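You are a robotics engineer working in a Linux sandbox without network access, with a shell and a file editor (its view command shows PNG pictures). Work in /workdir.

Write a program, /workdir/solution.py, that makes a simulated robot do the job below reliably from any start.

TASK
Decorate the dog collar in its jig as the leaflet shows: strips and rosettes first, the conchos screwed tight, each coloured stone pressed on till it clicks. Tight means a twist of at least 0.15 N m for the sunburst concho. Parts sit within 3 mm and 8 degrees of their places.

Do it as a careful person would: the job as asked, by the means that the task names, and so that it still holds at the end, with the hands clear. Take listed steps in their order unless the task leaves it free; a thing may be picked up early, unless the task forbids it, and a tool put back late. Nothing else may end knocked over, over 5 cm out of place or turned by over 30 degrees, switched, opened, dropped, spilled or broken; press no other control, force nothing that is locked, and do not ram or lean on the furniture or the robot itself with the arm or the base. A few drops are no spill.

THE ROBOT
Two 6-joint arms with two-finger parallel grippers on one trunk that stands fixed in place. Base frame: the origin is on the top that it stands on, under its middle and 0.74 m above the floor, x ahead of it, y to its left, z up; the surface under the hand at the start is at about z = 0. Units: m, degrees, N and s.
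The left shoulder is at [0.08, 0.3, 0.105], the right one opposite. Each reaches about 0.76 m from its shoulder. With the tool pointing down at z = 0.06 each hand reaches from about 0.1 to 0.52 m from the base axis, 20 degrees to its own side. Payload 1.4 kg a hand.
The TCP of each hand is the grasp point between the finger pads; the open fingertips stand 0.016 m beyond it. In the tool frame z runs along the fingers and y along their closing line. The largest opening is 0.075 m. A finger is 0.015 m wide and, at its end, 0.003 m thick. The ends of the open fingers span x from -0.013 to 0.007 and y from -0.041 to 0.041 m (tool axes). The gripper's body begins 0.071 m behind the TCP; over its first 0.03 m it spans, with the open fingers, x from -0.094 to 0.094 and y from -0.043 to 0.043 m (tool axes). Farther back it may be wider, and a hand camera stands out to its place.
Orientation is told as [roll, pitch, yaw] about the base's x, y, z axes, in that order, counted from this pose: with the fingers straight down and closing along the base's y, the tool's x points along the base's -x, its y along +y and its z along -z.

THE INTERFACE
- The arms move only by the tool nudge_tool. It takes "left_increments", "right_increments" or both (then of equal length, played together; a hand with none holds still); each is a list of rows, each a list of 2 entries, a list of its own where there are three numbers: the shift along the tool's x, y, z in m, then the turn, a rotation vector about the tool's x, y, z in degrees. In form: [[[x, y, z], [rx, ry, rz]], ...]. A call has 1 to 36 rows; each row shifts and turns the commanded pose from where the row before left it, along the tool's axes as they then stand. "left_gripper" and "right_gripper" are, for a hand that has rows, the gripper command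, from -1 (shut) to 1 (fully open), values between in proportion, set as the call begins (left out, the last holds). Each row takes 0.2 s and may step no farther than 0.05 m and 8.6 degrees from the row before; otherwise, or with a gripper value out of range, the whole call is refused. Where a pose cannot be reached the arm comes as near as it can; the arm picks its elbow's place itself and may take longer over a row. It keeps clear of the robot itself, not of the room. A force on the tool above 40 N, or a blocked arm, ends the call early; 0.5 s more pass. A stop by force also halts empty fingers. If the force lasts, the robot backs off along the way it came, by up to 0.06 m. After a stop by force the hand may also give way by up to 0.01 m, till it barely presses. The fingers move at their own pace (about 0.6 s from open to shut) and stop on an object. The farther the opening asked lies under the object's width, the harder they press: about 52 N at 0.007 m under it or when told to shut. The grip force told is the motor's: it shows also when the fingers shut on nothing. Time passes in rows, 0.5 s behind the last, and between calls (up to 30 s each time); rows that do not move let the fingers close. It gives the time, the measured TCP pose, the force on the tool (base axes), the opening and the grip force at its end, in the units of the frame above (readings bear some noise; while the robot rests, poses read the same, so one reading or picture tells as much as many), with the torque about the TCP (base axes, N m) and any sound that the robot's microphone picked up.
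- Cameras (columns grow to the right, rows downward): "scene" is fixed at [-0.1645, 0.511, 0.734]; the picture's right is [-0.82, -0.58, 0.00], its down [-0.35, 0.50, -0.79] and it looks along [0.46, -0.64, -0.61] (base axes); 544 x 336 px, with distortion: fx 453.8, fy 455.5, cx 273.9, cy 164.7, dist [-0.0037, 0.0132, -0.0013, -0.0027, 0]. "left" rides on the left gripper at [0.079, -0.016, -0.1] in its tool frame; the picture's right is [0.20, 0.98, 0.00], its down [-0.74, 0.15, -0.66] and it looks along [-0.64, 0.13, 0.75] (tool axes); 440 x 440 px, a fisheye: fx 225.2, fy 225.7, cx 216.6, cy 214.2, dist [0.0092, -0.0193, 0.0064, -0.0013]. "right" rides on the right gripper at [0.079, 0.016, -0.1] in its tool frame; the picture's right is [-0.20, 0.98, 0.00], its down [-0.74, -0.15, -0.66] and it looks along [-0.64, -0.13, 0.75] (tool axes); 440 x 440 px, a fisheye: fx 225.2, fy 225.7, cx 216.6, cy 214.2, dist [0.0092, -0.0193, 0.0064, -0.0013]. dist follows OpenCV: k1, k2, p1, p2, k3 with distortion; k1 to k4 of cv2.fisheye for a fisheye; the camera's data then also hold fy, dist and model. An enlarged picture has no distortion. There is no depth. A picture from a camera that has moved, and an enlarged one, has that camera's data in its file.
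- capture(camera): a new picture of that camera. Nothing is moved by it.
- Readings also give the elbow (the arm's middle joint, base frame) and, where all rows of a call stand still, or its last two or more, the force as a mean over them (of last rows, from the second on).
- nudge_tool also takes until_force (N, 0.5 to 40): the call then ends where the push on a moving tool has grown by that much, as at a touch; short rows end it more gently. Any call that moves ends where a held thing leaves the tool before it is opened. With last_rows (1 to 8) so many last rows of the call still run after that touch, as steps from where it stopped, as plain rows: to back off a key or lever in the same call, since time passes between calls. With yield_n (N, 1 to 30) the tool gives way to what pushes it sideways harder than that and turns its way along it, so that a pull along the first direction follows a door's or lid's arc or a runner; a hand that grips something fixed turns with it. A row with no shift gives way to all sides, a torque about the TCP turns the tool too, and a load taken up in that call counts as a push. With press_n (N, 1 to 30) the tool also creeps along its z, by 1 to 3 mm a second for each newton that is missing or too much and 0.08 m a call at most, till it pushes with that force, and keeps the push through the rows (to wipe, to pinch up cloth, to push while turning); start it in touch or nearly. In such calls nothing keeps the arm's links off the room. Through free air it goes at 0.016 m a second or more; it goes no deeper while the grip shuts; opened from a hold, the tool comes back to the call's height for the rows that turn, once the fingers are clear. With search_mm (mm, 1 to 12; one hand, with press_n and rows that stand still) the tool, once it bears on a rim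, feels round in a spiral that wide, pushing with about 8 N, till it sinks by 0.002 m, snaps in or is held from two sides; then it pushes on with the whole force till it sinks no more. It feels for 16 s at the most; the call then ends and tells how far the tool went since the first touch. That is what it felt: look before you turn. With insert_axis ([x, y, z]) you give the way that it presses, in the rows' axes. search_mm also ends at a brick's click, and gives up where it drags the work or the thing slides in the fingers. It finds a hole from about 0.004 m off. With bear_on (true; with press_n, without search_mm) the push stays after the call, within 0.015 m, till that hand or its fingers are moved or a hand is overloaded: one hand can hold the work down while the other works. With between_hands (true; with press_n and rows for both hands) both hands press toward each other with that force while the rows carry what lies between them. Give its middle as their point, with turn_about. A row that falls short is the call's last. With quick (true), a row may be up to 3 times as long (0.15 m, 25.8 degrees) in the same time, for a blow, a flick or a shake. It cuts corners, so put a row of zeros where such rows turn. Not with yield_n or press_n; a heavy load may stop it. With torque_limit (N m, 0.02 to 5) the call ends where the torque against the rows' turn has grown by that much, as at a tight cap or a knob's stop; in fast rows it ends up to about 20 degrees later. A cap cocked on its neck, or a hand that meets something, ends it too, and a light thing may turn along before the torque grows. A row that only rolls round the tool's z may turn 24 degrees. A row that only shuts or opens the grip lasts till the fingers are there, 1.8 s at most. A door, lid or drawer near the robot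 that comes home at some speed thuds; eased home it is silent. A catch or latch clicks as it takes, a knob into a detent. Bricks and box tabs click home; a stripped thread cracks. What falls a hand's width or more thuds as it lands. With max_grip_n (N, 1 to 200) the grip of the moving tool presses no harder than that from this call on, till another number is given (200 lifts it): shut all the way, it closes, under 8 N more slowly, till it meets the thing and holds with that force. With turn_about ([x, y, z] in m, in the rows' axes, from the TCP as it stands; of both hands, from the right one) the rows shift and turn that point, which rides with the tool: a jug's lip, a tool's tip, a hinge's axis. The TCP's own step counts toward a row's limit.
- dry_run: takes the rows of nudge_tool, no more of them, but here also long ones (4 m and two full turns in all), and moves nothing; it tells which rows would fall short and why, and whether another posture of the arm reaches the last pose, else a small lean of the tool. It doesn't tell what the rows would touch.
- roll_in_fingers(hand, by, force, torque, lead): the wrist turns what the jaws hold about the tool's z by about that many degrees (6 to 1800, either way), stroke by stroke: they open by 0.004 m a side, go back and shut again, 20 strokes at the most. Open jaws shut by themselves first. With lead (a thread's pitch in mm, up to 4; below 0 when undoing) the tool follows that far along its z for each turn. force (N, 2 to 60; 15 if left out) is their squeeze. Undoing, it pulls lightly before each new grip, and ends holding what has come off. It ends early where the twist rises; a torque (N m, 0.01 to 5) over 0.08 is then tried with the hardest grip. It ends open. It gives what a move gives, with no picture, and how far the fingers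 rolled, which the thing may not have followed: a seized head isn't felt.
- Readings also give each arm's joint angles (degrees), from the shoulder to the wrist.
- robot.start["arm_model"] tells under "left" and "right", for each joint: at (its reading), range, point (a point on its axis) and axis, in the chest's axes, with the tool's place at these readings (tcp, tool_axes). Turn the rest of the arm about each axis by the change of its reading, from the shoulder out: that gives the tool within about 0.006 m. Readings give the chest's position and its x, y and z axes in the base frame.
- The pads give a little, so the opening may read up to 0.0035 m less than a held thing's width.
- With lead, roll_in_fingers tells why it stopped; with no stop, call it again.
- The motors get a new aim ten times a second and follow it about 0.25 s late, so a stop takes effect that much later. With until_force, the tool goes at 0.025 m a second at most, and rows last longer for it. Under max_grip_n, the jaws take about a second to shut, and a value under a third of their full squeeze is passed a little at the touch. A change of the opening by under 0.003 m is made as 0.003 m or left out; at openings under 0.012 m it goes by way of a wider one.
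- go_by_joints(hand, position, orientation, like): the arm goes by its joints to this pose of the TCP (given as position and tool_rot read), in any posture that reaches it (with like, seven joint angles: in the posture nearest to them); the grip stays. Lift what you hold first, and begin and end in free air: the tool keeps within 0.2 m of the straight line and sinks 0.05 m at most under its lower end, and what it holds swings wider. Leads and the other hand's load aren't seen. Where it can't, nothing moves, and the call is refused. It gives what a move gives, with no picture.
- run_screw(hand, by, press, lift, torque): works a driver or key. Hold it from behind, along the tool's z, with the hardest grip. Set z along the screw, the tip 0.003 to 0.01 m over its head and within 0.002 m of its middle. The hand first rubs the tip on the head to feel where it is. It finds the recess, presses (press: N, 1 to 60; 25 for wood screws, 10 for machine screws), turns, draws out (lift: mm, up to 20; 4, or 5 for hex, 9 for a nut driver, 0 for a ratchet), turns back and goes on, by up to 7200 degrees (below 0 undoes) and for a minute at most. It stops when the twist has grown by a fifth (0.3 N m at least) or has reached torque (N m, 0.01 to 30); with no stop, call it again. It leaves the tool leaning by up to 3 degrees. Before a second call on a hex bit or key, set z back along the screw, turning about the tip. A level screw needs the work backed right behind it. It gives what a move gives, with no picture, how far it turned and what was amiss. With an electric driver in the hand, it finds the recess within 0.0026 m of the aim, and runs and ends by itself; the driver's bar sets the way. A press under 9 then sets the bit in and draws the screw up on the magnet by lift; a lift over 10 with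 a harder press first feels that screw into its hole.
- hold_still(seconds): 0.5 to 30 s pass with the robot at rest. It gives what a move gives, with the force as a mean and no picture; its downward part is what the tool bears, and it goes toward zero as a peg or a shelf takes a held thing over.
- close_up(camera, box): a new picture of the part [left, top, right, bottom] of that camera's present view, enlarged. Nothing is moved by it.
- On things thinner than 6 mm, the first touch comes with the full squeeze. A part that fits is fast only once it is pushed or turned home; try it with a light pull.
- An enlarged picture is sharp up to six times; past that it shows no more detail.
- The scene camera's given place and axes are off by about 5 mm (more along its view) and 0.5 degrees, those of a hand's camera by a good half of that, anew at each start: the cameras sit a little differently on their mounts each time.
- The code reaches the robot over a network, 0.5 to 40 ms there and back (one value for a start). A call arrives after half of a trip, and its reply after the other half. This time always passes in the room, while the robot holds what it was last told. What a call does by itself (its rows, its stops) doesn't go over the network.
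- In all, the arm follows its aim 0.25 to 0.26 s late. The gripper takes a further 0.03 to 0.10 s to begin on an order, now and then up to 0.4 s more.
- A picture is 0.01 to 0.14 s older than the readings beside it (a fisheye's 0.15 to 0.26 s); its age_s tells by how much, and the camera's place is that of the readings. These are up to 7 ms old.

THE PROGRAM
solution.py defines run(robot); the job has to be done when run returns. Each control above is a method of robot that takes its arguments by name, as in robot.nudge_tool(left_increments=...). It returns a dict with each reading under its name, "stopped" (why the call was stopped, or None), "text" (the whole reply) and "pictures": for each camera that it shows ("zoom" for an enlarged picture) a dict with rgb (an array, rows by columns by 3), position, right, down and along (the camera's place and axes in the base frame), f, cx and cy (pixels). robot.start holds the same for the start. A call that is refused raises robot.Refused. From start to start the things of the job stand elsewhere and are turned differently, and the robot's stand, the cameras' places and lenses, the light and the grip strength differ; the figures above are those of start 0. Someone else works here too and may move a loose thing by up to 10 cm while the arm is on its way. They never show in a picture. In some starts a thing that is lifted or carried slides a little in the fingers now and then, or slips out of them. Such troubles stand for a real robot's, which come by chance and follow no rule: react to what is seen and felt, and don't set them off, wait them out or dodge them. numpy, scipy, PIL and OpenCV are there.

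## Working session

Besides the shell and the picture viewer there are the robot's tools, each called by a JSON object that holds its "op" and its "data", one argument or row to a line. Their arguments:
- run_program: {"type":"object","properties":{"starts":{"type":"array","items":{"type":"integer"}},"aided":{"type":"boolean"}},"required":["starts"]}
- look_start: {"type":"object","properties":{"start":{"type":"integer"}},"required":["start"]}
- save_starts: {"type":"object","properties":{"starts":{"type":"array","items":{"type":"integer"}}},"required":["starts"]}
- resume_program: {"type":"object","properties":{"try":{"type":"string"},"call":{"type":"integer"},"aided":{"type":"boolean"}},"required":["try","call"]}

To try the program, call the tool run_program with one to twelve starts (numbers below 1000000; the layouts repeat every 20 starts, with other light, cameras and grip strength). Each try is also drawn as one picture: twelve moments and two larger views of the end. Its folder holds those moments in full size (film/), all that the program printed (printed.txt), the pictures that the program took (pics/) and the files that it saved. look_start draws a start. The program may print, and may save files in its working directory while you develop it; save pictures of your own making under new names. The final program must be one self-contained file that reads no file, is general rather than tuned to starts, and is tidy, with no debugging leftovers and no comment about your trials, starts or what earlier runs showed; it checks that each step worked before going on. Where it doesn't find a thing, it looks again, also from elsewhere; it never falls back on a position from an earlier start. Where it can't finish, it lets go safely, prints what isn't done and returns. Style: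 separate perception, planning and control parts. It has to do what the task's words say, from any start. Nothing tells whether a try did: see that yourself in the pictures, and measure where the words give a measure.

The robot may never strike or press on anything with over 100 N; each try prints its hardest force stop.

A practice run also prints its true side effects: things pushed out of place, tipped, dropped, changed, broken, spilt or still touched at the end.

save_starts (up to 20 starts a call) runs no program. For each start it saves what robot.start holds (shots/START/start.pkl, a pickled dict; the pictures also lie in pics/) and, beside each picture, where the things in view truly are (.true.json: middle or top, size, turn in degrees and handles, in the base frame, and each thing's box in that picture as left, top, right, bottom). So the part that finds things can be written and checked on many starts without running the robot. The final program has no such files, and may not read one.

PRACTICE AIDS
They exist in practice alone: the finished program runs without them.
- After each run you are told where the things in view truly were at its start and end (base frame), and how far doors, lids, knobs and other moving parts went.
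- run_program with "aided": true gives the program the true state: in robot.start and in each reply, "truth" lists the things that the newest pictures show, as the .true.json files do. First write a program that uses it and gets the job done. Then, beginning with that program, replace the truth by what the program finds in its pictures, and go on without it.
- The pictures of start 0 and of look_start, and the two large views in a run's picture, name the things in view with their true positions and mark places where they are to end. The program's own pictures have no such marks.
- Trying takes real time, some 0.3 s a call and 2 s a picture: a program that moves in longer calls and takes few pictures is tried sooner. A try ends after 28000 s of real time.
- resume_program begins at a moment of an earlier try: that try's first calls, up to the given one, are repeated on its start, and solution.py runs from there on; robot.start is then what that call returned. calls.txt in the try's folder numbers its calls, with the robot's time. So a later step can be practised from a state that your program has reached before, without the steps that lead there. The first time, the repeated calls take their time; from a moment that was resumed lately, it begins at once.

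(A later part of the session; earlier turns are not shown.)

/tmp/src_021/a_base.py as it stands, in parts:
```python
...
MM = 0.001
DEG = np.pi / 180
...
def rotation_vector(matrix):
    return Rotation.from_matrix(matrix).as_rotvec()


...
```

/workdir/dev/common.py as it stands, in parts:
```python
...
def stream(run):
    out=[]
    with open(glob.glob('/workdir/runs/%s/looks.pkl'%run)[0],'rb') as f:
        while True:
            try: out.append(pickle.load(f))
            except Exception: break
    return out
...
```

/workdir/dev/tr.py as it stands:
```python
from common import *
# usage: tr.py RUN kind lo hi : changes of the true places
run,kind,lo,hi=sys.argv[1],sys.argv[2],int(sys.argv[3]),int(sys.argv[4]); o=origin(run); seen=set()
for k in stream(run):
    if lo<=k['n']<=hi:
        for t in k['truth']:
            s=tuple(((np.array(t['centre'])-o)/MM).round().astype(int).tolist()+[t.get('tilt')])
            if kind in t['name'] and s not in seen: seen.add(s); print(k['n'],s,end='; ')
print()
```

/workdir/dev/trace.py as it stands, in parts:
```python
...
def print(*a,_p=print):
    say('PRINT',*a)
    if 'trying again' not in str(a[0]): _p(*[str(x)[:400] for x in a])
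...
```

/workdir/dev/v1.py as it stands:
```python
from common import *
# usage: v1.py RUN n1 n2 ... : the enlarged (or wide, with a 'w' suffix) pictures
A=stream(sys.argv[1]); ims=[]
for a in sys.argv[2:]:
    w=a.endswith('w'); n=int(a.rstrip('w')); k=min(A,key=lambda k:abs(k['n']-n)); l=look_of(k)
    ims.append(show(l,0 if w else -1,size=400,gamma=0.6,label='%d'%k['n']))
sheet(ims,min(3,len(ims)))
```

{"op": "run_program", "data": {
  "starts": [125,126,128,116,120,110,111,112,113,115,118,119],
  "aided": true
}}

```text
start 125: the program ran to its end; ended at 2150 s after 954 calls; force stops 0; side effects: none; picture: runs/027_start125/film.png
truly, at the start (base frame, m): leather overlay strip middle [0.335, -0.035, 0.018], turned -90.0 degrees; leather overlay strip middle [0.325, -0.384, 0.018], turned -85.0 degrees; leather rosette middle [0.275, -0.125, 0.018], turned -90.0 degrees; leather rosette middle [0.275, -0.415, 0.018], turned -90.0 degrees; leather rosette middle [0.275, -0.005, 0.018], turned -90.0 degrees; sunburst concho middle [0.318, -0.18, 0.013], turned 116.0 degrees; sunburst concho middle [0.248, -0.473, 0.005], turned -84.0 degrees; sunburst concho middle [0.406, -0.281, 0.005], turned 155.0 degrees; stone stud middle [0.281, -0.233, 0.014], turned -134.0 degrees; stone stud middle [0.369, -0.206, 0.01], turned 28.0 degrees; stone stud middle [0.406, -0.215, 0.006], turned -4.0 degrees; stone stud middle [0.241, -0.245, 0.006], turned -144.0 degrees; stone stud middle [0.413, -0.113, 0.006], turned -177.0 degrees; stone stud middle [0.357, -0.485, 0.006], turned 59.0 degrees; steel butt ring middle [0.32, 0.28, 0.005], turned -90.0 degrees; knurled pommel nut middle [0.315, 0.205, 0.011], turned 90.0 degrees
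truly, at the end (base frame, m): leather overlay strip middle [0.19, -0.329, 0.015], turned -90.0 degrees; leather overlay strip middle [0.19, -0.074, 0.015], turned -90.0 degrees; leather rosette middle [0.189, -0.147, 0.015], turned -90.0 degrees; leather rosette middle [0.19, -0.201, 0.015], turned -137.0 degrees; leather rosette middle [0.19, -0.256, 0.015], turned -91.0 degrees; sunburst concho middle [0.19, -0.147, 0.022], turned -57.0 degrees; sunburst concho middle [0.19, -0.255, 0.022], turned -166.0 degrees; sunburst concho middle [0.19, -0.201, 0.022], turned 92.0 degrees; stone stud middle [0.189, -0.041, 0.023], turned -117.0 degrees; stone stud middle [0.19, -0.329, 0.023], turned 22.0 degrees; stone stud middle [0.189, -0.105, 0.023], turned 12.0 degrees; stone stud middle [0.19, -0.297, 0.023], turned 173.0 degrees; stone stud middle [0.189, -0.073, 0.023], turned -163.0 degrees; stone stud middle [0.19, -0.361, 0.023], turned 59.0 degrees; leather handle ring middle [0.25, 0.295, 0.007], turned -90.0 degrees; leather handle ring middle [0.24, 0.225, 0.007], turned -90.0 degrees
The collar is decorated.
calls 954 sim 2149.9 real 2553

start 126: the program ran to its end; ended at 2153 s after 834 calls; force stops 0; side effects: none; picture: runs/027_start126/film.png
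truly, at the start (base frame, m): leather overlay strip middle [0.375, 0.209, 0.018], turned -86.0 degrees; leather overlay strip middle [0.357, -0.07, 0.01], turned -99.0 degrees; leather rosette middle [0.325, 0.125, 0.018], turned -90.0 degrees; leather rosette middle [0.325, -0.165, 0.018], turned -90.0 degrees; leather rosette middle [0.325, 0.245, 0.018], turned -90.0 degrees; sunburst concho middle [0.431, 0.223, 0.005], turned -69.0 degrees; sunburst concho middle [0.292, -0.091, 0.01], turned 27.0 degrees; sunburst concho middle [0.359, -0.235, 0.005], turned -131.0 degrees; stone stud middle [0.433, -0.09, 0.006], turned 35.0 degrees; stone stud middle [0.395, 0.038, 0.014], turned -136.0 degrees; stone stud middle [0.284, 0.079, 0.006], turned -84.0 degrees; stone stud middle [0.408, -0.281, 0.006], turned -11.0 degrees; stone stud middle [0.376, 0.096, 0.014], turned -102.0 degrees; stone stud middle [0.452, -0.026, 0.006], turned 7.0 degrees; knurled pommel nut middle [0.365, 0.455, 0.011], turned 90.0 degrees; leather handle ring middle [0.29, 0.475, 0.007], turned -90.0 degrees
truly, at the end (base frame, m): leather overlay strip middle [0.239, 0.177, 0.015], turned -90.0 degrees; leather overlay strip middle [0.239, -0.079, 0.015], turned -90.0 degrees; leather rosette middle [0.239, 0.103, 0.015], turned -68.0 degrees; leather rosette middle [0.239, 0.049, 0.015], turned -76.0 degrees; leather rosette middle [0.239, -0.005, 0.015], turned -132.0 degrees; sunburst concho middle [0.239, 0.103, 0.022], turned -11.0 degrees; sunburst concho middle [0.239, -0.005, 0.022], turned 179.0 degrees; sunburst concho middle [0.239, 0.049, 0.022], turned 27.0 degrees; stone stud middle [0.239, -0.111, 0.023], turned 36.0 degrees; stone stud middle [0.239, -0.079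, 0.023], turned -136.0 degrees; stone stud middle [0.239, -0.047, 0.023], turned -105.0 degrees; stone stud middle [0.239, 0.145, 0.023], turned -39.0 degrees; stone stud middle [0.239, 0.177, 0.023], turned -101.0 degrees; stone stud middle [0.239, 0.209, 0.023], turned 6.0 degrees; leather handle ring middle [0.29, 0.475, 0.007], turned -90.0 degrees; leather handle ring middle [0.22, 0.485, 0.007], turned -90.0 degrees
The collar is decorated.
calls 834 sim 2153.2 real 2678

start 128: the program ran to its end; ended at 1806 s after 745 calls; force stops 0; side effects: none; picture: runs/027_start128/film.png
truly, at the start (base frame, m): leather overlay strip middle [0.337, 0.062, 0.018], turned -86.0 degrees; leather overlay strip middle [0.337, -0.283, 0.018], turned -87.0 degrees; leather rosette middle [0.275, -0.025, 0.018], turned -90.0 degrees; leather rosette middle [0.275, -0.315, 0.018], turned -90.0 degrees; leather rosette middle [0.275, 0.095, 0.018], turned -90.0 degrees; sunburst concho middle [0.137, 0.187, 0.005], turned -102.0 degrees; sunburst concho middle [0.398, -0.281, 0.005], turned 53.0 degrees; sunburst concho middle [0.295, -0.43, 0.005], turned -9.0 degrees; stone stud middle [0.407, -0.067, 0.006], turned 59.0 degrees; stone stud middle [0.392, -0.126, 0.006], turned -86.0 degrees; stone stud middle [0.296, -0.188, 0.014], turned 171.0 degrees; stone stud middle [0.315, -0.11, 0.014], turned -177.0 degrees; stone stud middle [0.404, 0.016, 0.006], turned -138.0 degrees; stone stud middle [0.236, -0.118, 0.006], turned 113.0 degrees; knurled pommel nut middle [0.315, 0.305, 0.011], turned 90.0 degrees; steel butt ring middle [0.32, 0.38, 0.005], turned -90.0 degrees
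truly, at the end (base frame, m): leather overlay strip middle [0.19, 0.027, 0.015], turned -90.0 degrees; leather overlay strip middle [0.19, -0.229, 0.015], turned -90.0 degrees; leather rosette middle [0.19, -0.047, 0.015], turned -2.0 degrees; leather rosette middle [0.19, -0.1, 0.015], turned -111.0 degrees; leather rosette middle [0.19, -0.154, 0.015], turned -66.0 degrees; sunburst concho middle [0.19, -0.1, 0.022], turned -75.0 degrees; sunburst concho middle [0.19, -0.154, 0.022], turned -169.0 degrees; sunburst concho middle [0.19, -0.046, 0.022], turned 148.0 degrees; stone stud middle [0.19, -0.26, 0.023], turned 60.0 degrees; stone stud middle [0.19, 0.028, 0.023], turned -85.0 degrees; stone stud middle [0.19, -0.196, 0.023], turned 171.0 degrees; stone stud middle [0.19, -0.004, 0.023], turned -176.0 degrees; stone stud middle [0.19, -0.228, 0.023], turned -137.0 degrees; stone stud middle [0.189, 0.06, 0.023], turned 111.0 degrees; leather handle ring middle [0.24, 0.325, 0.007], turned -90.0 degrees; leather handle ring middle [0.25, 0.395, 0.007], turned -90.0 degrees
The collar is decorated.
calls 745 sim 1806.4 real 2169

start 116: the program ran to its end; ended at 2341 s after 917 calls; force stops 0; side effects: none; picture: runs/027_start116/film.png
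truly, at the start (base frame, m): leather overlay strip middle [0.395, -0.014, 0.018], turned -87.0 degrees; leather overlay strip middle [0.376, -0.338, 0.018], turned -88.0 degrees; leather rosette middle [0.325, -0.075, 0.018], turned -90.0 degrees; leather rosette middle [0.325, -0.365, 0.018], turned -90.0 degrees; leather rosette middle [0.325, 0.045, 0.018], turned -90.0 degrees; sunburst concho middle [0.433, 0.11, 0.005], turned -132.0 degrees; sunburst concho middle [0.432, -0.302, 0.005], turned 37.0 degrees; sunburst concho middle [0.371, -0.145, 0.013], turned 51.0 degrees; stone stud middle [0.465, -0.367, 0.006], turned 10.0 degrees; stone stud middle [0.243, 0.15, 0.006], turned -42.0 degrees; stone stud middle [0.444, -0.112, 0.006], turned -34.0 degrees; stone stud middle [0.447, -0.002, 0.006], turned 54.0 degrees; stone stud middle [0.178, -0.226, 0.006], turned 9.0 degrees; stone stud middle [0.461, -0.217, 0.006], turned -180.0 degrees; knurled pommel nut middle [0.365, 0.255, 0.011], turned 90.0 degrees; steel butt ring middle [0.37, 0.33, 0.005], turned -90.0 degrees
truly, at the end (base frame, m): leather overlay strip middle [0.239, -0.279, 0.015], turned -90.0 degrees; leather overlay strip middle [0.24, -0.022, 0.015], turned -90.0 degrees; leather rosette middle [0.24, -0.095, 0.015], turned -179.0 degrees; leather rosette middle [0.24, -0.15, 0.015], turned -73.0 degrees; leather rosette middle [0.24, -0.204, 0.015], turned -91.0 degrees; sunburst concho middle [0.24, -0.204, 0.022], turned -4.0 degrees; sunburst concho middle [0.24, -0.15, 0.022], turned 178.0 degrees; sunburst concho middle [0.24, -0.096, 0.022], turned -121.0 degrees; stone stud middle [0.239, -0.31, 0.023], turned 12.0 degrees; stone stud middle [0.24, -0.022, 0.023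], turned -43.0 degrees; stone stud middle [0.24, -0.054, 0.023], turned -35.0 degrees; stone stud middle [0.24, -0.246, 0.023], turned 54.0 degrees; stone stud middle [0.24, -0.278, 0.023], turned -11.0 degrees; stone stud middle [0.24, 0.01, 0.023], turned 178.0 degrees; tapered brass ferrule middle [0.225, 0.355, 0.008], turned -90.0 degrees; leather handle ring middle [0.22, 0.285, 0.007], turned -90.0 degrees
The collar is decorated.
calls 917 sim 2341.0 real 2675

start 120: the program ran to its end; ended at 2242 s after 881 calls; force stops 0; side effects: none; picture: runs/027_start120/film.png
truly, at the start (base frame, m): leather overlay strip middle [0.34, 0.042, 0.018], turned -87.0 degrees; leather overlay strip middle [0.346, -0.282, 0.018], turned -90.0 degrees; leather rosette middle [0.275, -0.025, 0.018], turned -90.0 degrees; leather rosette middle [0.275, -0.315, 0.018], turned -90.0 degrees; leather rosette middle [0.275, 0.095, 0.018], turned -90.0 degrees; sunburst concho middle [0.257, 0.239, 0.005], turned 98.0 degrees; sunburst concho middle [0.235, -0.425, 0.005], turned -144.0 degrees; sunburst concho middle [0.255, -0.162, 0.013], turned 159.0 degrees; stone stud middle [0.309, -0.374, 0.006], turned -79.0 degrees; stone stud middle [0.384, -0.301, 0.006], turned -111.0 degrees; stone stud middle [0.285, -0.231, 0.014], turned -171.0 degrees; stone stud middle [0.398, -0.194, 0.006], turned -45.0 degrees; stone stud middle [0.39, -0.012, 0.006], turned 142.0 degrees; stone stud middle [0.315, 0.143, 0.01], turned 160.0 degrees; knurled pommel nut middle [0.315, 0.305, 0.011], turned 90.0 degrees; steel butt ring middle [0.32, 0.38, 0.005], turned -90.0 degrees
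truly, at the end (base frame, m): leather overlay strip middle [0.19, -0.229, 0.015], turned -90.0 degrees; leather overlay strip middle [0.189, 0.027, 0.015], turned -90.0 degrees; leather rosette middle [0.189, -0.047, 0.015], turned -135.0 degrees; leather rosette middle [0.189, -0.101, 0.015], turned -90.0 degrees; leather rosette middle [0.19, -0.155, 0.015], turned -46.0 degrees; sunburst concho middle [0.189, -0.155, 0.022], turned -48.0 degrees; sunburst concho middle [0.189, -0.101, 0.022], turned 17.0 degrees; sunburst concho middle [0.189, -0.047, 0.022], turned -48.0 degrees; stone stud middle [0.189, 0.059, 0.023], turned -85.0 degrees; stone stud middle [0.189, 0.027, 0.023], turned -109.0 degrees; stone stud middle [0.189, -0.005, 0.023], turned -168.0 degrees; stone stud middle [0.189, -0.197, 0.023], turned -45.0 degrees; stone stud middle [0.189, -0.229, 0.023], turned 143.0 degrees; stone stud middle [0.189, -0.261, 0.023], turned 102.0 degrees; leather handle ring middle [0.25, 0.395, 0.007], turned -90.0 degrees; leather handle ring middle [0.24, 0.325, 0.007], turned -90.0 degrees
The collar is decorated.
calls 881 sim 2242.2 real 2591

start 110: the program ran to its end; ended at 1942 s after 795 calls; force stops 0; side effects: none; picture: runs/027_start110/film.png
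truly, at the start (base frame, m): leather overlay strip middle [0.336, 0.057, 0.018], turned -86.0 degrees; leather overlay strip middle [0.328, -0.201, 0.01], turned -91.0 degrees; leather rosette middle [0.275, -0.025, 0.018], turned -90.0 degrees; leather rosette middle [0.275, -0.315, 0.018], turned -90.0 degrees; leather rosette middle [0.275, 0.095, 0.018], turned -90.0 degrees; sunburst concho middle [0.261, -0.099, 0.013], turned 128.0 degrees; sunburst concho middle [0.276, -0.23, 0.013], turned -105.0 degrees; stone stud middle [0.377, 0.046, 0.006], turned 93.0 degrees; stone stud middle [0.301, 0.205, 0.006], turned -89.0 degrees; stone stud middle [0.124, -0.036, 0.006], turned -65.0 degrees; stone stud middle [0.408, -0.116, 0.006], turned -77.0 degrees; stone stud middle [0.412, -0.308, 0.006], turned -39.0 degrees; stone stud middle [0.397, -0.031, 0.006], turned 61.0 degrees; knurled pommel nut middle [0.315, 0.305, 0.011], turned 90.0 degrees; steel butt ring middle [0.32, 0.38, 0.005], turned -90.0 degrees; leather handle ring middle [0.24, 0.325, 0.007], turned -90.0 degrees
truly, at the end (base frame, m): leather overlay strip middle [0.191, 0.028, 0.015], turned -90.0 degrees; leather overlay strip middle [0.19, -0.228, 0.015], turned -90.0 degrees; leather rosette middle [0.191, -0.046, 0.015], turned -91.0 degrees; leather rosette middle [0.19, -0.1, 0.015], turned -113.0 degrees; leather rosette middle [0.19, -0.154, 0.015], turned -46.0 degrees; sunburst concho middle [0.19, -0.046, 0.022], turned -61.0 degrees; sunburst concho middle [0.19, -0.1, 0.022], turned -19.0 degrees; sunburst concho middle [0.19, -0.154, 0.022], turned 174.0 degrees; stone stud middle [0.191, 0.06, 0.023], turned 93.0 degrees; stone stud middle [0.19, 0.028, 0.023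], turned -89.0 degrees; stone stud middle [0.19, -0.004, 0.023], turned -64.0 degrees; stone stud middle [0.19, -0.196, 0.023], turned -63.0 degrees; stone stud middle [0.19, -0.228, 0.023], turned -41.0 degrees; stone stud middle [0.19, -0.26, 0.023], turned 75.0 degrees; leather handle ring middle [0.24, 0.325, 0.007], turned -90.0 degrees; steel butt ring middle [0.32, 0.38, 0.005], turned -90.0 degrees
The collar is decorated.
calls 795 sim 1942.3 real 2231

start 111: the program ran to its end; ended at 1830 s after 757 calls; force stops 0; side effects: none; picture: runs/027_start111/film.png
truly, at the start (base frame, m): leather overlay strip middle [0.335, 0.165, 0.018], turned -90.0 degrees; leather overlay strip middle [0.335, -0.185, 0.018], turned -90.0 degrees; leather rosette middle [0.275, 0.075, 0.018], turned -90.0 degrees; leather rosette middle [0.275, -0.215, 0.018], turned -90.0 degrees; leather rosette middle [0.275, 0.195, 0.018], turned -90.0 degrees; sunburst concho middle [0.329, 0.057, 0.013], turned -19.0 degrees; sunburst concho middle [0.257, -0.349, 0.005], turned 88.0 degrees; sunburst concho middle [0.323, -0.044, 0.013], turned -93.0 degrees; stone stud middle [0.309, -0.324, 0.006], turned -66.0 degrees; stone stud middle [0.401, -0.196, 0.006], turned -164.0 degrees; stone stud middle [0.395, -0.002, 0.006], turned -179.0 degrees; stone stud middle [0.307, -0.109, 0.014], turned 4.0 degrees; stone stud middle [0.33, -0.283, 0.006], turned 6.0 degrees; stone stud middle [0.247, 0.242, 0.006], turned -12.0 degrees; knurled pommel nut middle [0.315, 0.405, 0.011], turned 90.0 degrees; steel butt ring middle [0.32, 0.48, 0.005], turned -90.0 degrees
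truly, at the end (base frame, m): leather overlay strip middle [0.189, 0.127, 0.015], turned -90.0 degrees; leather overlay strip middle [0.189, -0.13, 0.015], turned -90.0 degrees; leather rosette middle [0.189, 0.053, 0.015], turned -90.0 degrees; leather rosette middle [0.189, -0.001, 0.015], turned -90.0 degrees; leather rosette middle [0.189, -0.055, 0.015], turned 156.0 degrees; sunburst concho middle [0.189, 0.053, 0.022], turned 33.0 degrees; sunburst concho middle [0.189, -0.055, 0.022], turned 179.0 degrees; sunburst concho middle [0.189, -0.001, 0.022], turned 72.0 degrees; stone stud middle [0.189, -0.161, 0.023], turned -68.0 degrees; stone stud middle [0.189, -0.129, 0.023], turned -149.0 degrees; stone stud middle [0.189, -0.097, 0.023], turned -178.0 degrees; stone stud middle [0.189, 0.095, 0.023], turned 9.0 degrees; stone stud middle [0.189, 0.127, 0.023], turned 9.0 degrees; stone stud middle [0.189, 0.159, 0.023], turned -11.0 degrees; knurled pommel nut middle [0.315, 0.405, 0.011], turned 90.0 degrees; dog collar middle [0.189, -0.013, 0.015], turned -90.0 degrees
The collar is decorated.
calls 757 sim 1830.1 real 2082

start 112: the program ran to its end; ended at 1758 s after 741 calls; force stops 0; side effects: none; picture: runs/027_start112/film.png
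truly, at the start (base frame, m): leather overlay strip middle [0.381, 0.141, 0.017], turned -93.0 degrees; leather overlay strip middle [0.38, -0.13, 0.015], turned -93.0 degrees; leather rosette middle [0.325, 0.075, 0.018], turned -90.0 degrees; leather rosette middle [0.325, -0.215, 0.018], turned -90.0 degrees; leather rosette middle [0.325, 0.195, 0.018], turned -90.0 degrees; sunburst concho middle [0.306, 0.275, 0.005], turned -4.0 degrees; sunburst concho middle [0.337, -0.025, 0.013], turned -113.0 degrees; sunburst concho middle [0.324, -0.107, 0.013], turned -84.0 degrees; stone stud middle [0.438, 0.072, 0.006], turned 9.0 degrees; stone stud middle [0.371, 0.306, 0.006], turned -36.0 degrees; stone stud middle [0.31, -0.351, 0.006], turned 124.0 degrees; stone stud middle [0.439, -0.119, 0.006], turned 81.0 degrees; stone stud middle [0.43, -0.015, 0.006], turned 49.0 degrees; stone stud middle [0.188, -0.322, 0.006], turned -121.0 degrees; knurled pommel nut middle [0.365, 0.405, 0.011], turned 90.0 degrees; leather handle ring middle [0.29, 0.425, 0.007], turned -90.0 degrees
truly, at the end (base frame, m): leather overlay strip middle [0.24, 0.128, 0.015], turned -90.0 degrees; leather overlay strip middle [0.239, -0.129, 0.015], turned -90.0 degrees; leather rosette middle [0.24, 0.052, 0.015], turned -55.0 degrees; leather rosette middle [0.24, -0.001, 0.015], turned -90.0 degrees; leather rosette middle [0.239, -0.055, 0.015], turned -88.0 degrees; sunburst concho middle [0.239, -0.001, 0.022], turned 46.0 degrees; sunburst concho middle [0.239, -0.055, 0.022], turned 43.0 degrees; sunburst concho middle [0.239, 0.053, 0.022], turned 78.0 degrees; stone stud middle [0.239, 0.159, 0.023], turned 10.0 degrees; stone stud middle [0.239, 0.127, 0.023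], turned -37.0 degrees; stone stud middle [0.239, 0.095, 0.023], turned 125.0 degrees; stone stud middle [0.239, -0.097, 0.023], turned 80.0 degrees; stone stud middle [0.239, -0.129, 0.023], turned 48.0 degrees; stone stud middle [0.239, -0.161, 0.023], turned -121.0 degrees; leather handle ring middle [0.29, 0.425, 0.007], turned -90.0 degrees; leather handle ring middle [0.22, 0.435, 0.007], turned -90.0 degrees
The collar is decorated.
calls 741 sim 1757.6 real 2042

start 113: the program ran to its end; ended at 1942 s after 759 calls; force stops 0; side effects: none; picture: runs/027_start113/film.png
truly, at the start (base frame, m): leather overlay strip middle [0.339, 0.157, 0.018], turned -93.0 degrees; leather overlay strip middle [0.339, -0.187, 0.018], turned -84.0 degrees; leather rosette middle [0.275, 0.075, 0.018], turned -90.0 degrees; leather rosette middle [0.275, -0.215, 0.018], turned -90.0 degrees; leather rosette middle [0.275, 0.195, 0.018], turned -90.0 degrees; sunburst concho middle [0.326, 0.304, 0.005], turned -75.0 degrees; sunburst concho middle [0.398, -0.156, 0.005], turned -14.0 degrees; sunburst concho middle [0.247, -0.044, 0.012], turned -47.0 degrees; stone stud middle [0.391, 0.166, 0.006], turned 57.0 degrees; stone stud middle [0.268, 0.289, 0.006], turned 144.0 degrees; stone stud middle [0.409, 0.042, 0.006], turned -10.0 degrees; stone stud middle [0.238, 0.143, 0.006], turned 21.0 degrees; stone stud middle [0.4, -0.27, 0.006], turned 126.0 degrees; stone stud middle [0.303, -0.092, 0.014], turned -70.0 degrees; knurled pommel nut middle [0.315, 0.405, 0.011], turned 90.0 degrees; steel butt ring middle [0.32, 0.48, 0.005], turned -90.0 degrees
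truly, at the end (base frame, m): leather overlay strip middle [0.19, 0.128, 0.015], turned -90.0 degrees; leather overlay strip middle [0.19, -0.129, 0.015], turned -90.0 degrees; leather rosette middle [0.19, 0.053, 0.015], turned -115.0 degrees; leather rosette middle [0.19, -0.001, 0.015], turned -112.0 degrees; leather rosette middle [0.189, -0.055, 0.015], turned -133.0 degrees; sunburst concho middle [0.19, 0.053, 0.022], turned -29.0 degrees; sunburst concho middle [0.19, -0.001, 0.022], turned 151.0 degrees; sunburst concho middle [0.19, -0.055, 0.022], turned 115.0 degrees; stone stud middle [0.19, 0.159, 0.023], turned 56.0 degrees; stone stud middle [0.19, 0.127, 0.023], turned 143.0 degrees; stone stud middle [0.19, 0.095, 0.023], turned -9.0 degrees; stone stud middle [0.19, -0.097, 0.023], turned 19.0 degrees; stone stud middle [0.19, -0.129, 0.023], turned 125.0 degrees; stone stud middle [0.19, -0.161, 0.023], turned -68.0 degrees; leather handle ring middle [0.24, 0.425, 0.007], turned -90.0 degrees; knurled pommel nut middle [0.315, 0.405, 0.011], turned 90.0 degrees
The collar is decorated.
calls 759 sim 1941.8 real 2367

start 115: the program ran to its end; ended at 2065 s after 827 calls; force stops 0; side effects: none; picture: runs/027_start115/film.png
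truly, at the start (base frame, m): leather overlay strip middle [0.375, 0.214, 0.018], turned -91.0 degrees; leather overlay strip middle [0.381, -0.129, 0.018], turned -90.0 degrees; leather rosette middle [0.325, 0.125, 0.018], turned -90.0 degrees; leather rosette middle [0.325, -0.165, 0.018], turned -90.0 degrees; leather rosette middle [0.325, 0.245, 0.018], turned -90.0 degrees; sunburst concho middle [0.28, 0.351, 0.005], turned 31.0 degrees; sunburst concho middle [0.314, -0.058, 0.013], turned -127.0 degrees; sunburst concho middle [0.163, -0.213, 0.005], turned 45.0 degrees; stone stud middle [0.404, -0.026, 0.014], turned -50.0 degrees; stone stud middle [0.461, -0.094, 0.006], turned 18.0 degrees; stone stud middle [0.369, -0.213, 0.01], turned -149.0 degrees; stone stud middle [0.459, -0.026, 0.006], turned -59.0 degrees; stone stud middle [0.465, 0.075, 0.006], turned 99.0 degrees; stone stud middle [0.458, -0.188, 0.006], turned 5.0 degrees; knurled pommel nut middle [0.365, 0.455, 0.011], turned 90.0 degrees; leather handle ring middle [0.29, 0.475, 0.007], turned -90.0 degrees
truly, at the end (base frame, m): leather overlay strip middle [0.239, 0.177, 0.015], turned -90.0 degrees; leather overlay strip middle [0.239, -0.078, 0.015], turned -90.0 degrees; leather rosette middle [0.239, 0.103, 0.015], turned -69.0 degrees; leather rosette middle [0.239, 0.049, 0.015], turned -81.0 degrees; leather rosette middle [0.239, -0.004, 0.015], turned -133.0 degrees; sunburst concho middle [0.239, 0.104, 0.022], turned 119.0 degrees; sunburst concho middle [0.239, 0.05, 0.022], turned 29.0 degrees; sunburst concho middle [0.239, -0.004, 0.022], turned 111.0 degrees; stone stud middle [0.239, 0.21, 0.023], turned -49.0 degrees; stone stud middle [0.239, -0.078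, 0.023], turned 33.0 degrees; stone stud middle [0.239, 0.146, 0.023], turned -96.0 degrees; stone stud middle [0.239, -0.046, 0.023], turned -44.0 degrees; stone stud middle [0.239, 0.177, 0.023], turned 98.0 degrees; stone stud middle [0.239, -0.11, 0.023], turned 19.0 degrees; leather handle ring middle [0.22, 0.485, 0.007], turned -90.0 degrees; dog collar middle [0.239, 0.037, 0.015], turned -90.0 degrees
The collar is decorated.
calls 827 sim 2065.2 real 2389

start 118: the program ran to its end; ended at 1795 s after 529 calls; force stops 0; side effects: none; picture: runs/027_start118/film.png
truly, at the start (base frame, m): leather overlay strip middle [0.38, 0.169, 0.018], turned -89.0 degrees; leather overlay strip middle [0.387, -0.188, 0.018], turned -92.0 degrees; leather rosette middle [0.325, 0.075, 0.018], turned -90.0 degrees; leather rosette middle [0.325, -0.215, 0.018], turned -90.0 degrees; leather rosette middle [0.325, 0.195, 0.018], turned -90.0 degrees; sunburst concho middle [0.449, 0.13, 0.005], turned -103.0 degrees; sunburst concho middle [0.346, -0.101, 0.013], turned -104.0 degrees; sunburst concho middle [0.448, -0.196, 0.005], turned 71.0 degrees; stone stud middle [0.294, -0.312, 0.006], turned 56.0 degrees; stone stud middle [0.159, -0.043, 0.006], turned -137.0 degrees; stone stud middle [0.371, 0.083, 0.014], turned 9.0 degrees; stone stud middle [0.361, 0.028, 0.014], turned -126.0 degrees; stone stud middle [0.44, -0.013, 0.006], turned 175.0 degrees; stone stud middle [0.454, 0.028, 0.006], turned 84.0 degrees; knurled pommel nut middle [0.365, 0.405, 0.011], turned 90.0 degrees; leather handle ring middle [0.29, 0.425, 0.007], turned -90.0 degrees
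truly, at the end (base frame, m): leather overlay strip middle [0.239, 0.13, 0.015], turned -90.0 degrees; leather overlay strip middle [0.294, -0.022, 0.007], turned -90.0 degrees; leather rosette middle [0.325, 0.075, 0.018], turned -90.0 degrees; leather rosette middle [0.325, -0.215, 0.018], turned -90.0 degrees; leather rosette middle [0.325, 0.195, 0.018], turned -90.0 degrees; sunburst concho middle [0.449, 0.13, 0.005], turned -103.0 degrees; sunburst concho middle [0.346, -0.101, 0.013], turned -104.0 degrees; sunburst concho middle [0.448, -0.196, 0.005], turned 71.0 degrees; stone stud middle [0.294, -0.312, 0.006], turned 56.0 degrees; stone stud middle [0.159, -0.043, 0.006], turned -137.0 degrees; stone stud middle [0.371, 0.083, 0.014], turned 9.0 degrees; stone stud middle [0.361, 0.028, 0.014], turned -126.0 degrees; stone stud middle [0.44, -0.013, 0.006], turned 175.0 degrees; stone stud middle [0.454, 0.028, 0.006], turned 84.0 degrees; leather handle ring middle [0.29, 0.425, 0.007], turned -90.0 degrees; dog collar middle [0.239, -0.011, 0.015], turned -90.0 degrees
Giving up: the black strip -128 mm from the middle couldn't be fitted.
Not done: the black strip -128 mm from the middle; the teal rosette +54 mm from the middle; the red rosette +0 mm from the middle; the teal rosette -54 mm from the middle; the silver concho +54 mm from the middle; the silver concho +0 mm from the middle; the silver concho -54 mm from the middle; the blue stone +160 mm from the middle; the red stone +128 mm from the middle; the white stone +96 mm f
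calls 529 sim 1795.1 real 2621

start 119: the program ran to its end; ended at 2014 s after 804 calls; force stops 0; side effects: none; picture: runs/027_start119/film.png
truly, at the start (base frame, m): leather overlay strip middle [0.385, 0.015, 0.018], turned -90.0 degrees; leather overlay strip middle [0.375, -0.28, 0.015], turned -94.0 degrees; leather rosette middle [0.325, -0.075, 0.018], turned -90.0 degrees; leather rosette middle [0.325, -0.365, 0.018], turned -90.0 degrees; leather rosette middle [0.325, 0.045, 0.018], turned -90.0 degrees; sunburst concho middle [0.296, 0.159, 0.005], turned 105.0 degrees; sunburst concho middle [0.457, -0.33, 0.005], turned 109.0 degrees; sunburst concho middle [0.301, -0.187, 0.013], turned -120.0 degrees; stone stud middle [0.494, -0.407, 0.006], turned 44.0 degrees; stone stud middle [0.431, -0.126, 0.006], turned 59.0 degrees; stone stud middle [0.328, -0.446, 0.006], turned 23.0 degrees; stone stud middle [0.466, -0.176, 0.006], turned -98.0 degrees; stone stud middle [0.409, 0.109, 0.006], turned 106.0 degrees; stone stud middle [0.46, -0.074, 0.006], turned -168.0 degrees; knurled pommel nut middle [0.365, 0.255, 0.011], turned 90.0 degrees; steel butt ring middle [0.37, 0.33, 0.005], turned -90.0 degrees
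truly, at the end (base frame, m): leather overlay strip middle [0.24, -0.278, 0.015], turned -90.0 degrees; leather overlay strip middle [0.24, -0.022, 0.015], turned -90.0 degrees; leather rosette middle [0.24, -0.096, 0.015], turned -80.0 degrees; leather rosette middle [0.24, -0.15, 0.015], turned -113.0 degrees; leather rosette middle [0.239, -0.204, 0.015], turned -136.0 degrees; sunburst concho middle [0.24, -0.204, 0.022], turned -78.0 degrees; sunburst concho middle [0.24, -0.15, 0.022], turned -178.0 degrees; sunburst concho middle [0.24, -0.096, 0.022], turned 61.0 degrees; stone stud middle [0.24, -0.31, 0.023], turned 45.0 degrees; stone stud middle [0.24, -0.278, 0.023], turned 59.0 degrees; stone stud middle [0.24, -0.054, 0.023], turned 16.0 degrees; stone stud middle [0.24, -0.246, 0.023], turned -99.0 degrees; stone stud middle [0.24, -0.022, 0.023], turned 105.0 degrees; stone stud middle [0.24, 0.01, 0.023], turned -167.0 degrees; tapered brass ferrule middle [0.225, 0.355, 0.008], turned -90.0 degrees; leather handle ring middle [0.22, 0.285, 0.007], turned -90.0 degrees
The collar is decorated.
calls 804 sim 2013.7 real 2307
```

```bash
cd /workdir/dev; for r in ../runs/027_*; do echo $r $(grep -c TROUBLE $r/verbose.txt) $(grep -c '^[0-9]* REST' $r/verbose.txt) $(grep -c REFUSED $r/verbose.txt); grep -E "TROUBLE|REFUSED" $r/verbose.txt | cut -c1-110 | head -12; done;  grep -E "GRASP|REST|discover strip|refresh|shut" ../runs/027_start118/verbose.txt | awk '$1>=80' | cut -c1-150 | head -50; python3 tr.py 027_start118 strip 80 530
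```

```text
../runs/027_start110 1 0 0
72 TROUBLE the left hand was stopped: stopped in row 20 (left hand): the held thing left the tool; the command
../runs/027_start111 1 0 0
181 TROUBLE the left hand was stopped: stopped in row 6 (left hand): the held thing left the tool; the command
../runs/027_start112 0 0 0
../runs/027_start113 1 0 0
182 TROUBLE the left hand was stopped: stopped in row 12 (left hand): the held thing left the tool; the comman
../runs/027_start115 0 0 0
../runs/027_start116 2 2 0
810 TROUBLE the stone doesn't sit yet
824 TROUBLE the stone doesn't lie as it seemed to
../runs/027_start118 9 1 0
130 TROUBLE the strip doesn't lie as it seemed to
165 TROUBLE the right hand didn't get to its goal
222 TROUBLE the fingers didn't get down beside the strip
262 TROUBLE the fingers didn't get down beside the strip
302 TROUBLE the fingers didn't get down beside the strip
347 TROUBLE the fingers didn't get down beside the strip
387 TROUBLE the fingers didn't get down beside the strip
434 TROUBLE the fingers didn't get down beside the strip
505 TROUBLE the fingers didn't get down beside the strip
../runs/027_start119 0 0 0
../runs/027_start120 0 1 0
../runs/027_start125 0 1 0
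../runs/027_start126 0 2 0
../runs/027_start128 0 0 0
94 GRASP strip -0.128 ('right', 'black strip [ 147.2 -183.3   18.2] t23', '[ 141.0 -183.2   32.8] [ 88   0 -23]', 0.0357, 3.4) 0.1s
99   discover strip [ 146.6 -183.3] None 0.17
99   refresh False black strip [ 147.2 -183.3   18.2] t23
100   refresh False silver concho [ 192.0 -197.5   38.3] t0
101   discover strip [ 170.9 -219.9] black strip [ 173.8 -215.6    7.1] t13 0.80
109 GRASP strip -0.128 ('right', 'black strip [ 173.8 -215.6    7.1] t13', '[ 177.7 -230.3   23.2] [90  5 14]', 0.0357, 3.0) 0.2s
113   discover strip [ 174.1 -215.5] None 0.20
113   refresh False black strip [ 173.8 -215.6    7.1] t13
114   discover strip [ 157.0 -225.8] black strip [ 158.0 -216.8   28.5] t17 0.79
115 GRASP strip -0.128 ('right', 'black strip [ 158.0 -216.8   28.5] t17', '[ 161.8 -217.0   43.3] [87  0 14]', 0.0357, 2.1) 0.1s
119   refresh True black strip [ 156.9 -212.5   28.2] t17
120   refresh False red rosette [ 108.5 -246.4   36.9] t17
126 GRASP strip -0.128 ('right', 'black strip [ 156.9 -212.5   28.2] t17', '[ 160.8 -212.9   43.1] [88 -1 14]', 0.0357, 2.1) 0.1s
130   discover strip [ 157.3 -212.6] black strip [ 150.6 -183.2   26.1] t7 0.51
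130   refresh True black strip [ 150.6 -183.2   26.1] t7
136   refresh False silver concho [ 209.1 -229.4    4.2] t20
147 GRASP strip -0.128 ('right', 'black strip [ 150.6 -183.2   26.1] t7', '[ 149.1 -180.1   41.7] [89 12 -6]', 0.0357, 3.0) 0.1s
151   discover strip [ 150.5 -183.1] black strip [ 151.6 -191.4   24.4] t18 0.81
151   refresh True black strip [ 151.6 -191.4   24.4] t18
156 GRASP strip -0.128 ('right', 'black strip [ 151.6 -191.4   24.4] t18', '[ 155.5 -190.2   39.1] [88  5 14]', 0.0357, 6.1) 0.1s
159   refresh True black strip [ 150.2 -187.9   25.4] t17
163   shut 15 0.0259 9.6
167 REST [ 80.0 -21.2  27.4] [90 -6  0] 1.5670194268614597 0.4s
178   discover strip [ 82.1 -19.2] None 0.11
178   refresh False black strip [ 82.1 -19.1  15.6] t7
179   refresh False silver concho [ 106.1 -101.3    8.0] t0
180   refresh False blue stone [215.5  28.5  -0.0] t0
181   refresh False red stone [201.5 -12.2  -0.0] t0
182   discover strip [ 73.8 -28.4] black strip [ 71.9 -21.2  15.1] t9 0.54
196 GRASP strip -0.128 ('right', 'black strip [ 71.9 -21.2  15.1] t9', '[ 70.2 -19.6  30.9] [93  6 -6]', 0.0357, 1.6) 0.1s
200   discover strip [ 71.7 -21.0] black strip [ 72.8 -22.9  16.9] t15 0.64
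200   refresh True black strip [ 72.8 -22.9  16.9] t15
213 GRASP strip -0.128 ('right', 'black strip [ 72.8 -22.9  16.9] t15', '[ 71.0 -20.3  31.5] [94 10 -6]', 0.0357, 2.3) 0.1s
217   discover strip [ 72.5 -22.7] black strip [ 73.4 -24.4  17.0] t15 0.65
217   refresh True black strip [ 73.4 -24.4  17.0] t15
237 GRASP strip -0.128 ('right', 'black strip [ 73.4 -24.4  17.0] t15', '[ 71.8 -29.5  33.3] [93 11 -6]', 0.0357, 6.4) 0.2s
241   discover strip [ 73.1 -24.2] black strip [ 73.1 -24.0  16.7] t14 0.65
241   refresh True black strip [ 73.1 -24.0  16.7] t14
253 GRASP strip -0.128 ('right', 'black strip [ 73.1 -24.0  16.7] t14', '[ 71.6 -29.3  32.9] [93 10 -6]', 0.0357, 6.4) 0.2s
257   discover strip [ 72.9 -23.7] black strip [ 73.0 -24.3  16.9] t14 0.65
257   refresh True black strip [ 73.0 -24.3  16.9] t14
276 GRASP strip -0.128 ('right', 'black strip [ 73.0 -24.3  16.9] t14', '[ 71.0 -13.8  30.2] [93 11 -6]', 0.0357, 10.4) 0.2s
280   refresh True black strip [ 72.5 -24.3  15.4] t14
291 GRASP strip -0.128 ('right', 'black strip [ 72.5 -24.3  15.4] t14', '[ 70.5 -13.9  28.8] [94 10 -6]', 0.0357, 10.5) 0.2s
297   refresh True black strip [ 73.6 -24.9  17.1] t15
321 GRASP strip -0.128 ('right', 'black strip [ 73.6 -24.9  17.1] t15', '[ 72.2 -37.8  34.8] [93 11 -6]', 0.0357, 14.9) 0.2s
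325   discover strip [ 73.3 -24.6] black strip [ 71.9 -23.6  16.2] t13 0.64
325   refresh True black strip [ 71.9 -23.6  16.2] t13
336 GRASP strip -0.128 ('right', 'black strip [ 71.9 -23.6  16.2] t13', '[ 70.6 -37.0  33.7] [93 10 -6]', 0.0357, 14.7) 0.2s
342   discover strip [ 71.6 -23.4] black strip [ 72.1 -22.1  15.4] t13 0.65
82 (0, 129, 41, 1); 82 (147, -188, 18, 0); 86 (0, 127, 25, 0); 90 (0, 129, 18, 0); 94 (0, 129, 15, 0); 170 (-1, 130, 15, 0); 170 (60, -25, 26, 18); 178 (54, -22, 7, 25); 
```

```bash
cd /workdir/dev; awk '$1<=135' ../runs/027_start118/verbose.txt | grep -E "look r|travel r|JUMP r|SURVEY|discover .* [0-9.]+$" | grep -v None | cut -c1-130 | head -70; python3 - <<'EOF'
from common import *
A=stream('027_start118'); last=None
for k in A:
    if k['h']=='right' and k['tag']=='look' and (last is None or abs(k['mount']-last).max()>1e-9): print(k['n'],k['mount'][:3,3]/MM,rotation_vector(k['mount'][:3,:3])/DEG); last=k['mount']
EOF
python3 v1.py 027_start118 3w 8w 14w 20w 98w 99
```

```text
1   JUMP r [ 0.5  0.1 -1.6]
2   travel r 3 [ 130.0 -275.0  150.0] [ 0 -3  0] err [ 1.8 -0.7 -6.6]
3   look r [ 4.5 -9.4 46.9  0.7  1.9  0.7] 0.71
6   discover strip [ 146.6 -182.7] black strip [ 147.2 -183.3   18.2] t23 0.46
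8   discover concho [ 209.8 -187.0] silver concho [ 192.0 -197.5   38.3] t0 0.83
11   travel r 3 [ 130.0 -165.0  150.0] [ 0 -3  0] err [-1.2 -0.3  4.1]
12   look r FAIL
15   travel r 3 [130.0 -55.0 150.0] [ 0 -5  2] err [-0.8 -0.3  3.0]
16   look r [ 37.0 -21.0 -41.0  -0.2  13.4  -0.3] 0.71
19   discover strip [148.5 143.3] black strip [147.5 147.4  12.3] t10 0.53
23   discover concho [ 111.5 -137.8] silver concho [ 109.9 -132.1   25.9] t17 0.80
24   discover stone [128.0   1.7] white stone [127.0   1.4  10.2] t14 0.61
25   discover stone [136.9  59.2] white stone [135.5  57.4  10.2] t16 0.66
28   travel r 3 [ 35.0 -80.0 150.0] [ 0 -3  0] err [ 0.6  0.2 -1.0]
29   look r FAIL
30   travel r 3 [  35.0 -240.0  150.0] [ 0 -3  0] err [ 0.2 -0.6  0.9]
31   look r FAIL
32   look r FAIL
34   travel r 4 [   4.0 -356.0  140.0] [0 0 0] err [ 2.3 -2.3  1.0]
42   discover rosette [86.2 75.5] teal rosette [85.2 75.7 16.0] t0 0.77
43   discover rosette [ 86.1 198.7] teal rosette [ 85.1 196.2  16.0] t0 0.77
44   discover concho [206.3 128.9] silver concho [209.7 131.5   0.0] t0 0.84
45   discover concho [ 105.1 -101.4] silver concho [ 106.1 -101.3    8.0] t0 0.85
46   discover stone [122.1  27.7] white stone [122.1  28.5   8.0] t0 0.74
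47   discover stone [131.5  83.4] white stone [131.6  83.9   8.0] t0 0.67
48   discover stone [212.0  27.9] blue stone [215.5  28.5  -0.0] t0 0.75
49   discover stone [196.1 -11.9] red stone [201.5 -12.2  -0.0] t0 0.77
62 SURVEY 11
66   discover strip [147.8 147.3] black strip [140.1 168.4  16.0] t0 0.86
96   travel r 3 [ 141.0 -183.2   57.8] [ 88   0 -23] err [0.7 0.9 3.4]
99   look r FAIL
101   discover strip [ 170.9 -219.9] black strip [ 173.8 -215.6    7.1] t13 0.80
102   discover rosette [ 113.7 -244.1] red rosette [ 108.5 -246.4   36.9] t17 0.79
110   travel r 3 [ 177.7 -230.3   48.2] [90  5 14] err [2.3 0.4 5.6]
113   look r FAIL
114   discover strip [ 157.0 -225.8] black strip [ 158.0 -216.8   28.5] t17 0.79
115   discover concho [ 211.7 -232.0] silver concho [ 209.1 -229.4    4.2] t20 0.85
116   travel r 3 [ 161.8 -217.0   68.3] [87  0 14] err [ 1.2 -2.5  0.5]
119   look r FAIL
130   look r [-9.0 25.9 -0.4 -1.3 -0.3  0.9] 0.46
130   discover strip [ 157.3 -212.6] black strip [ 150.6 -183.2   26.1] t7 0.51
134   JUMP r [-0.9 -0.3 -4.9]
135   look r FAIL
3 [ 79.32  16.74 -99.78] [-29.56 -36.07  96.86]
32 [ 74.78  14.92 -99.87] [-29.7  -36.47  96.59]
```

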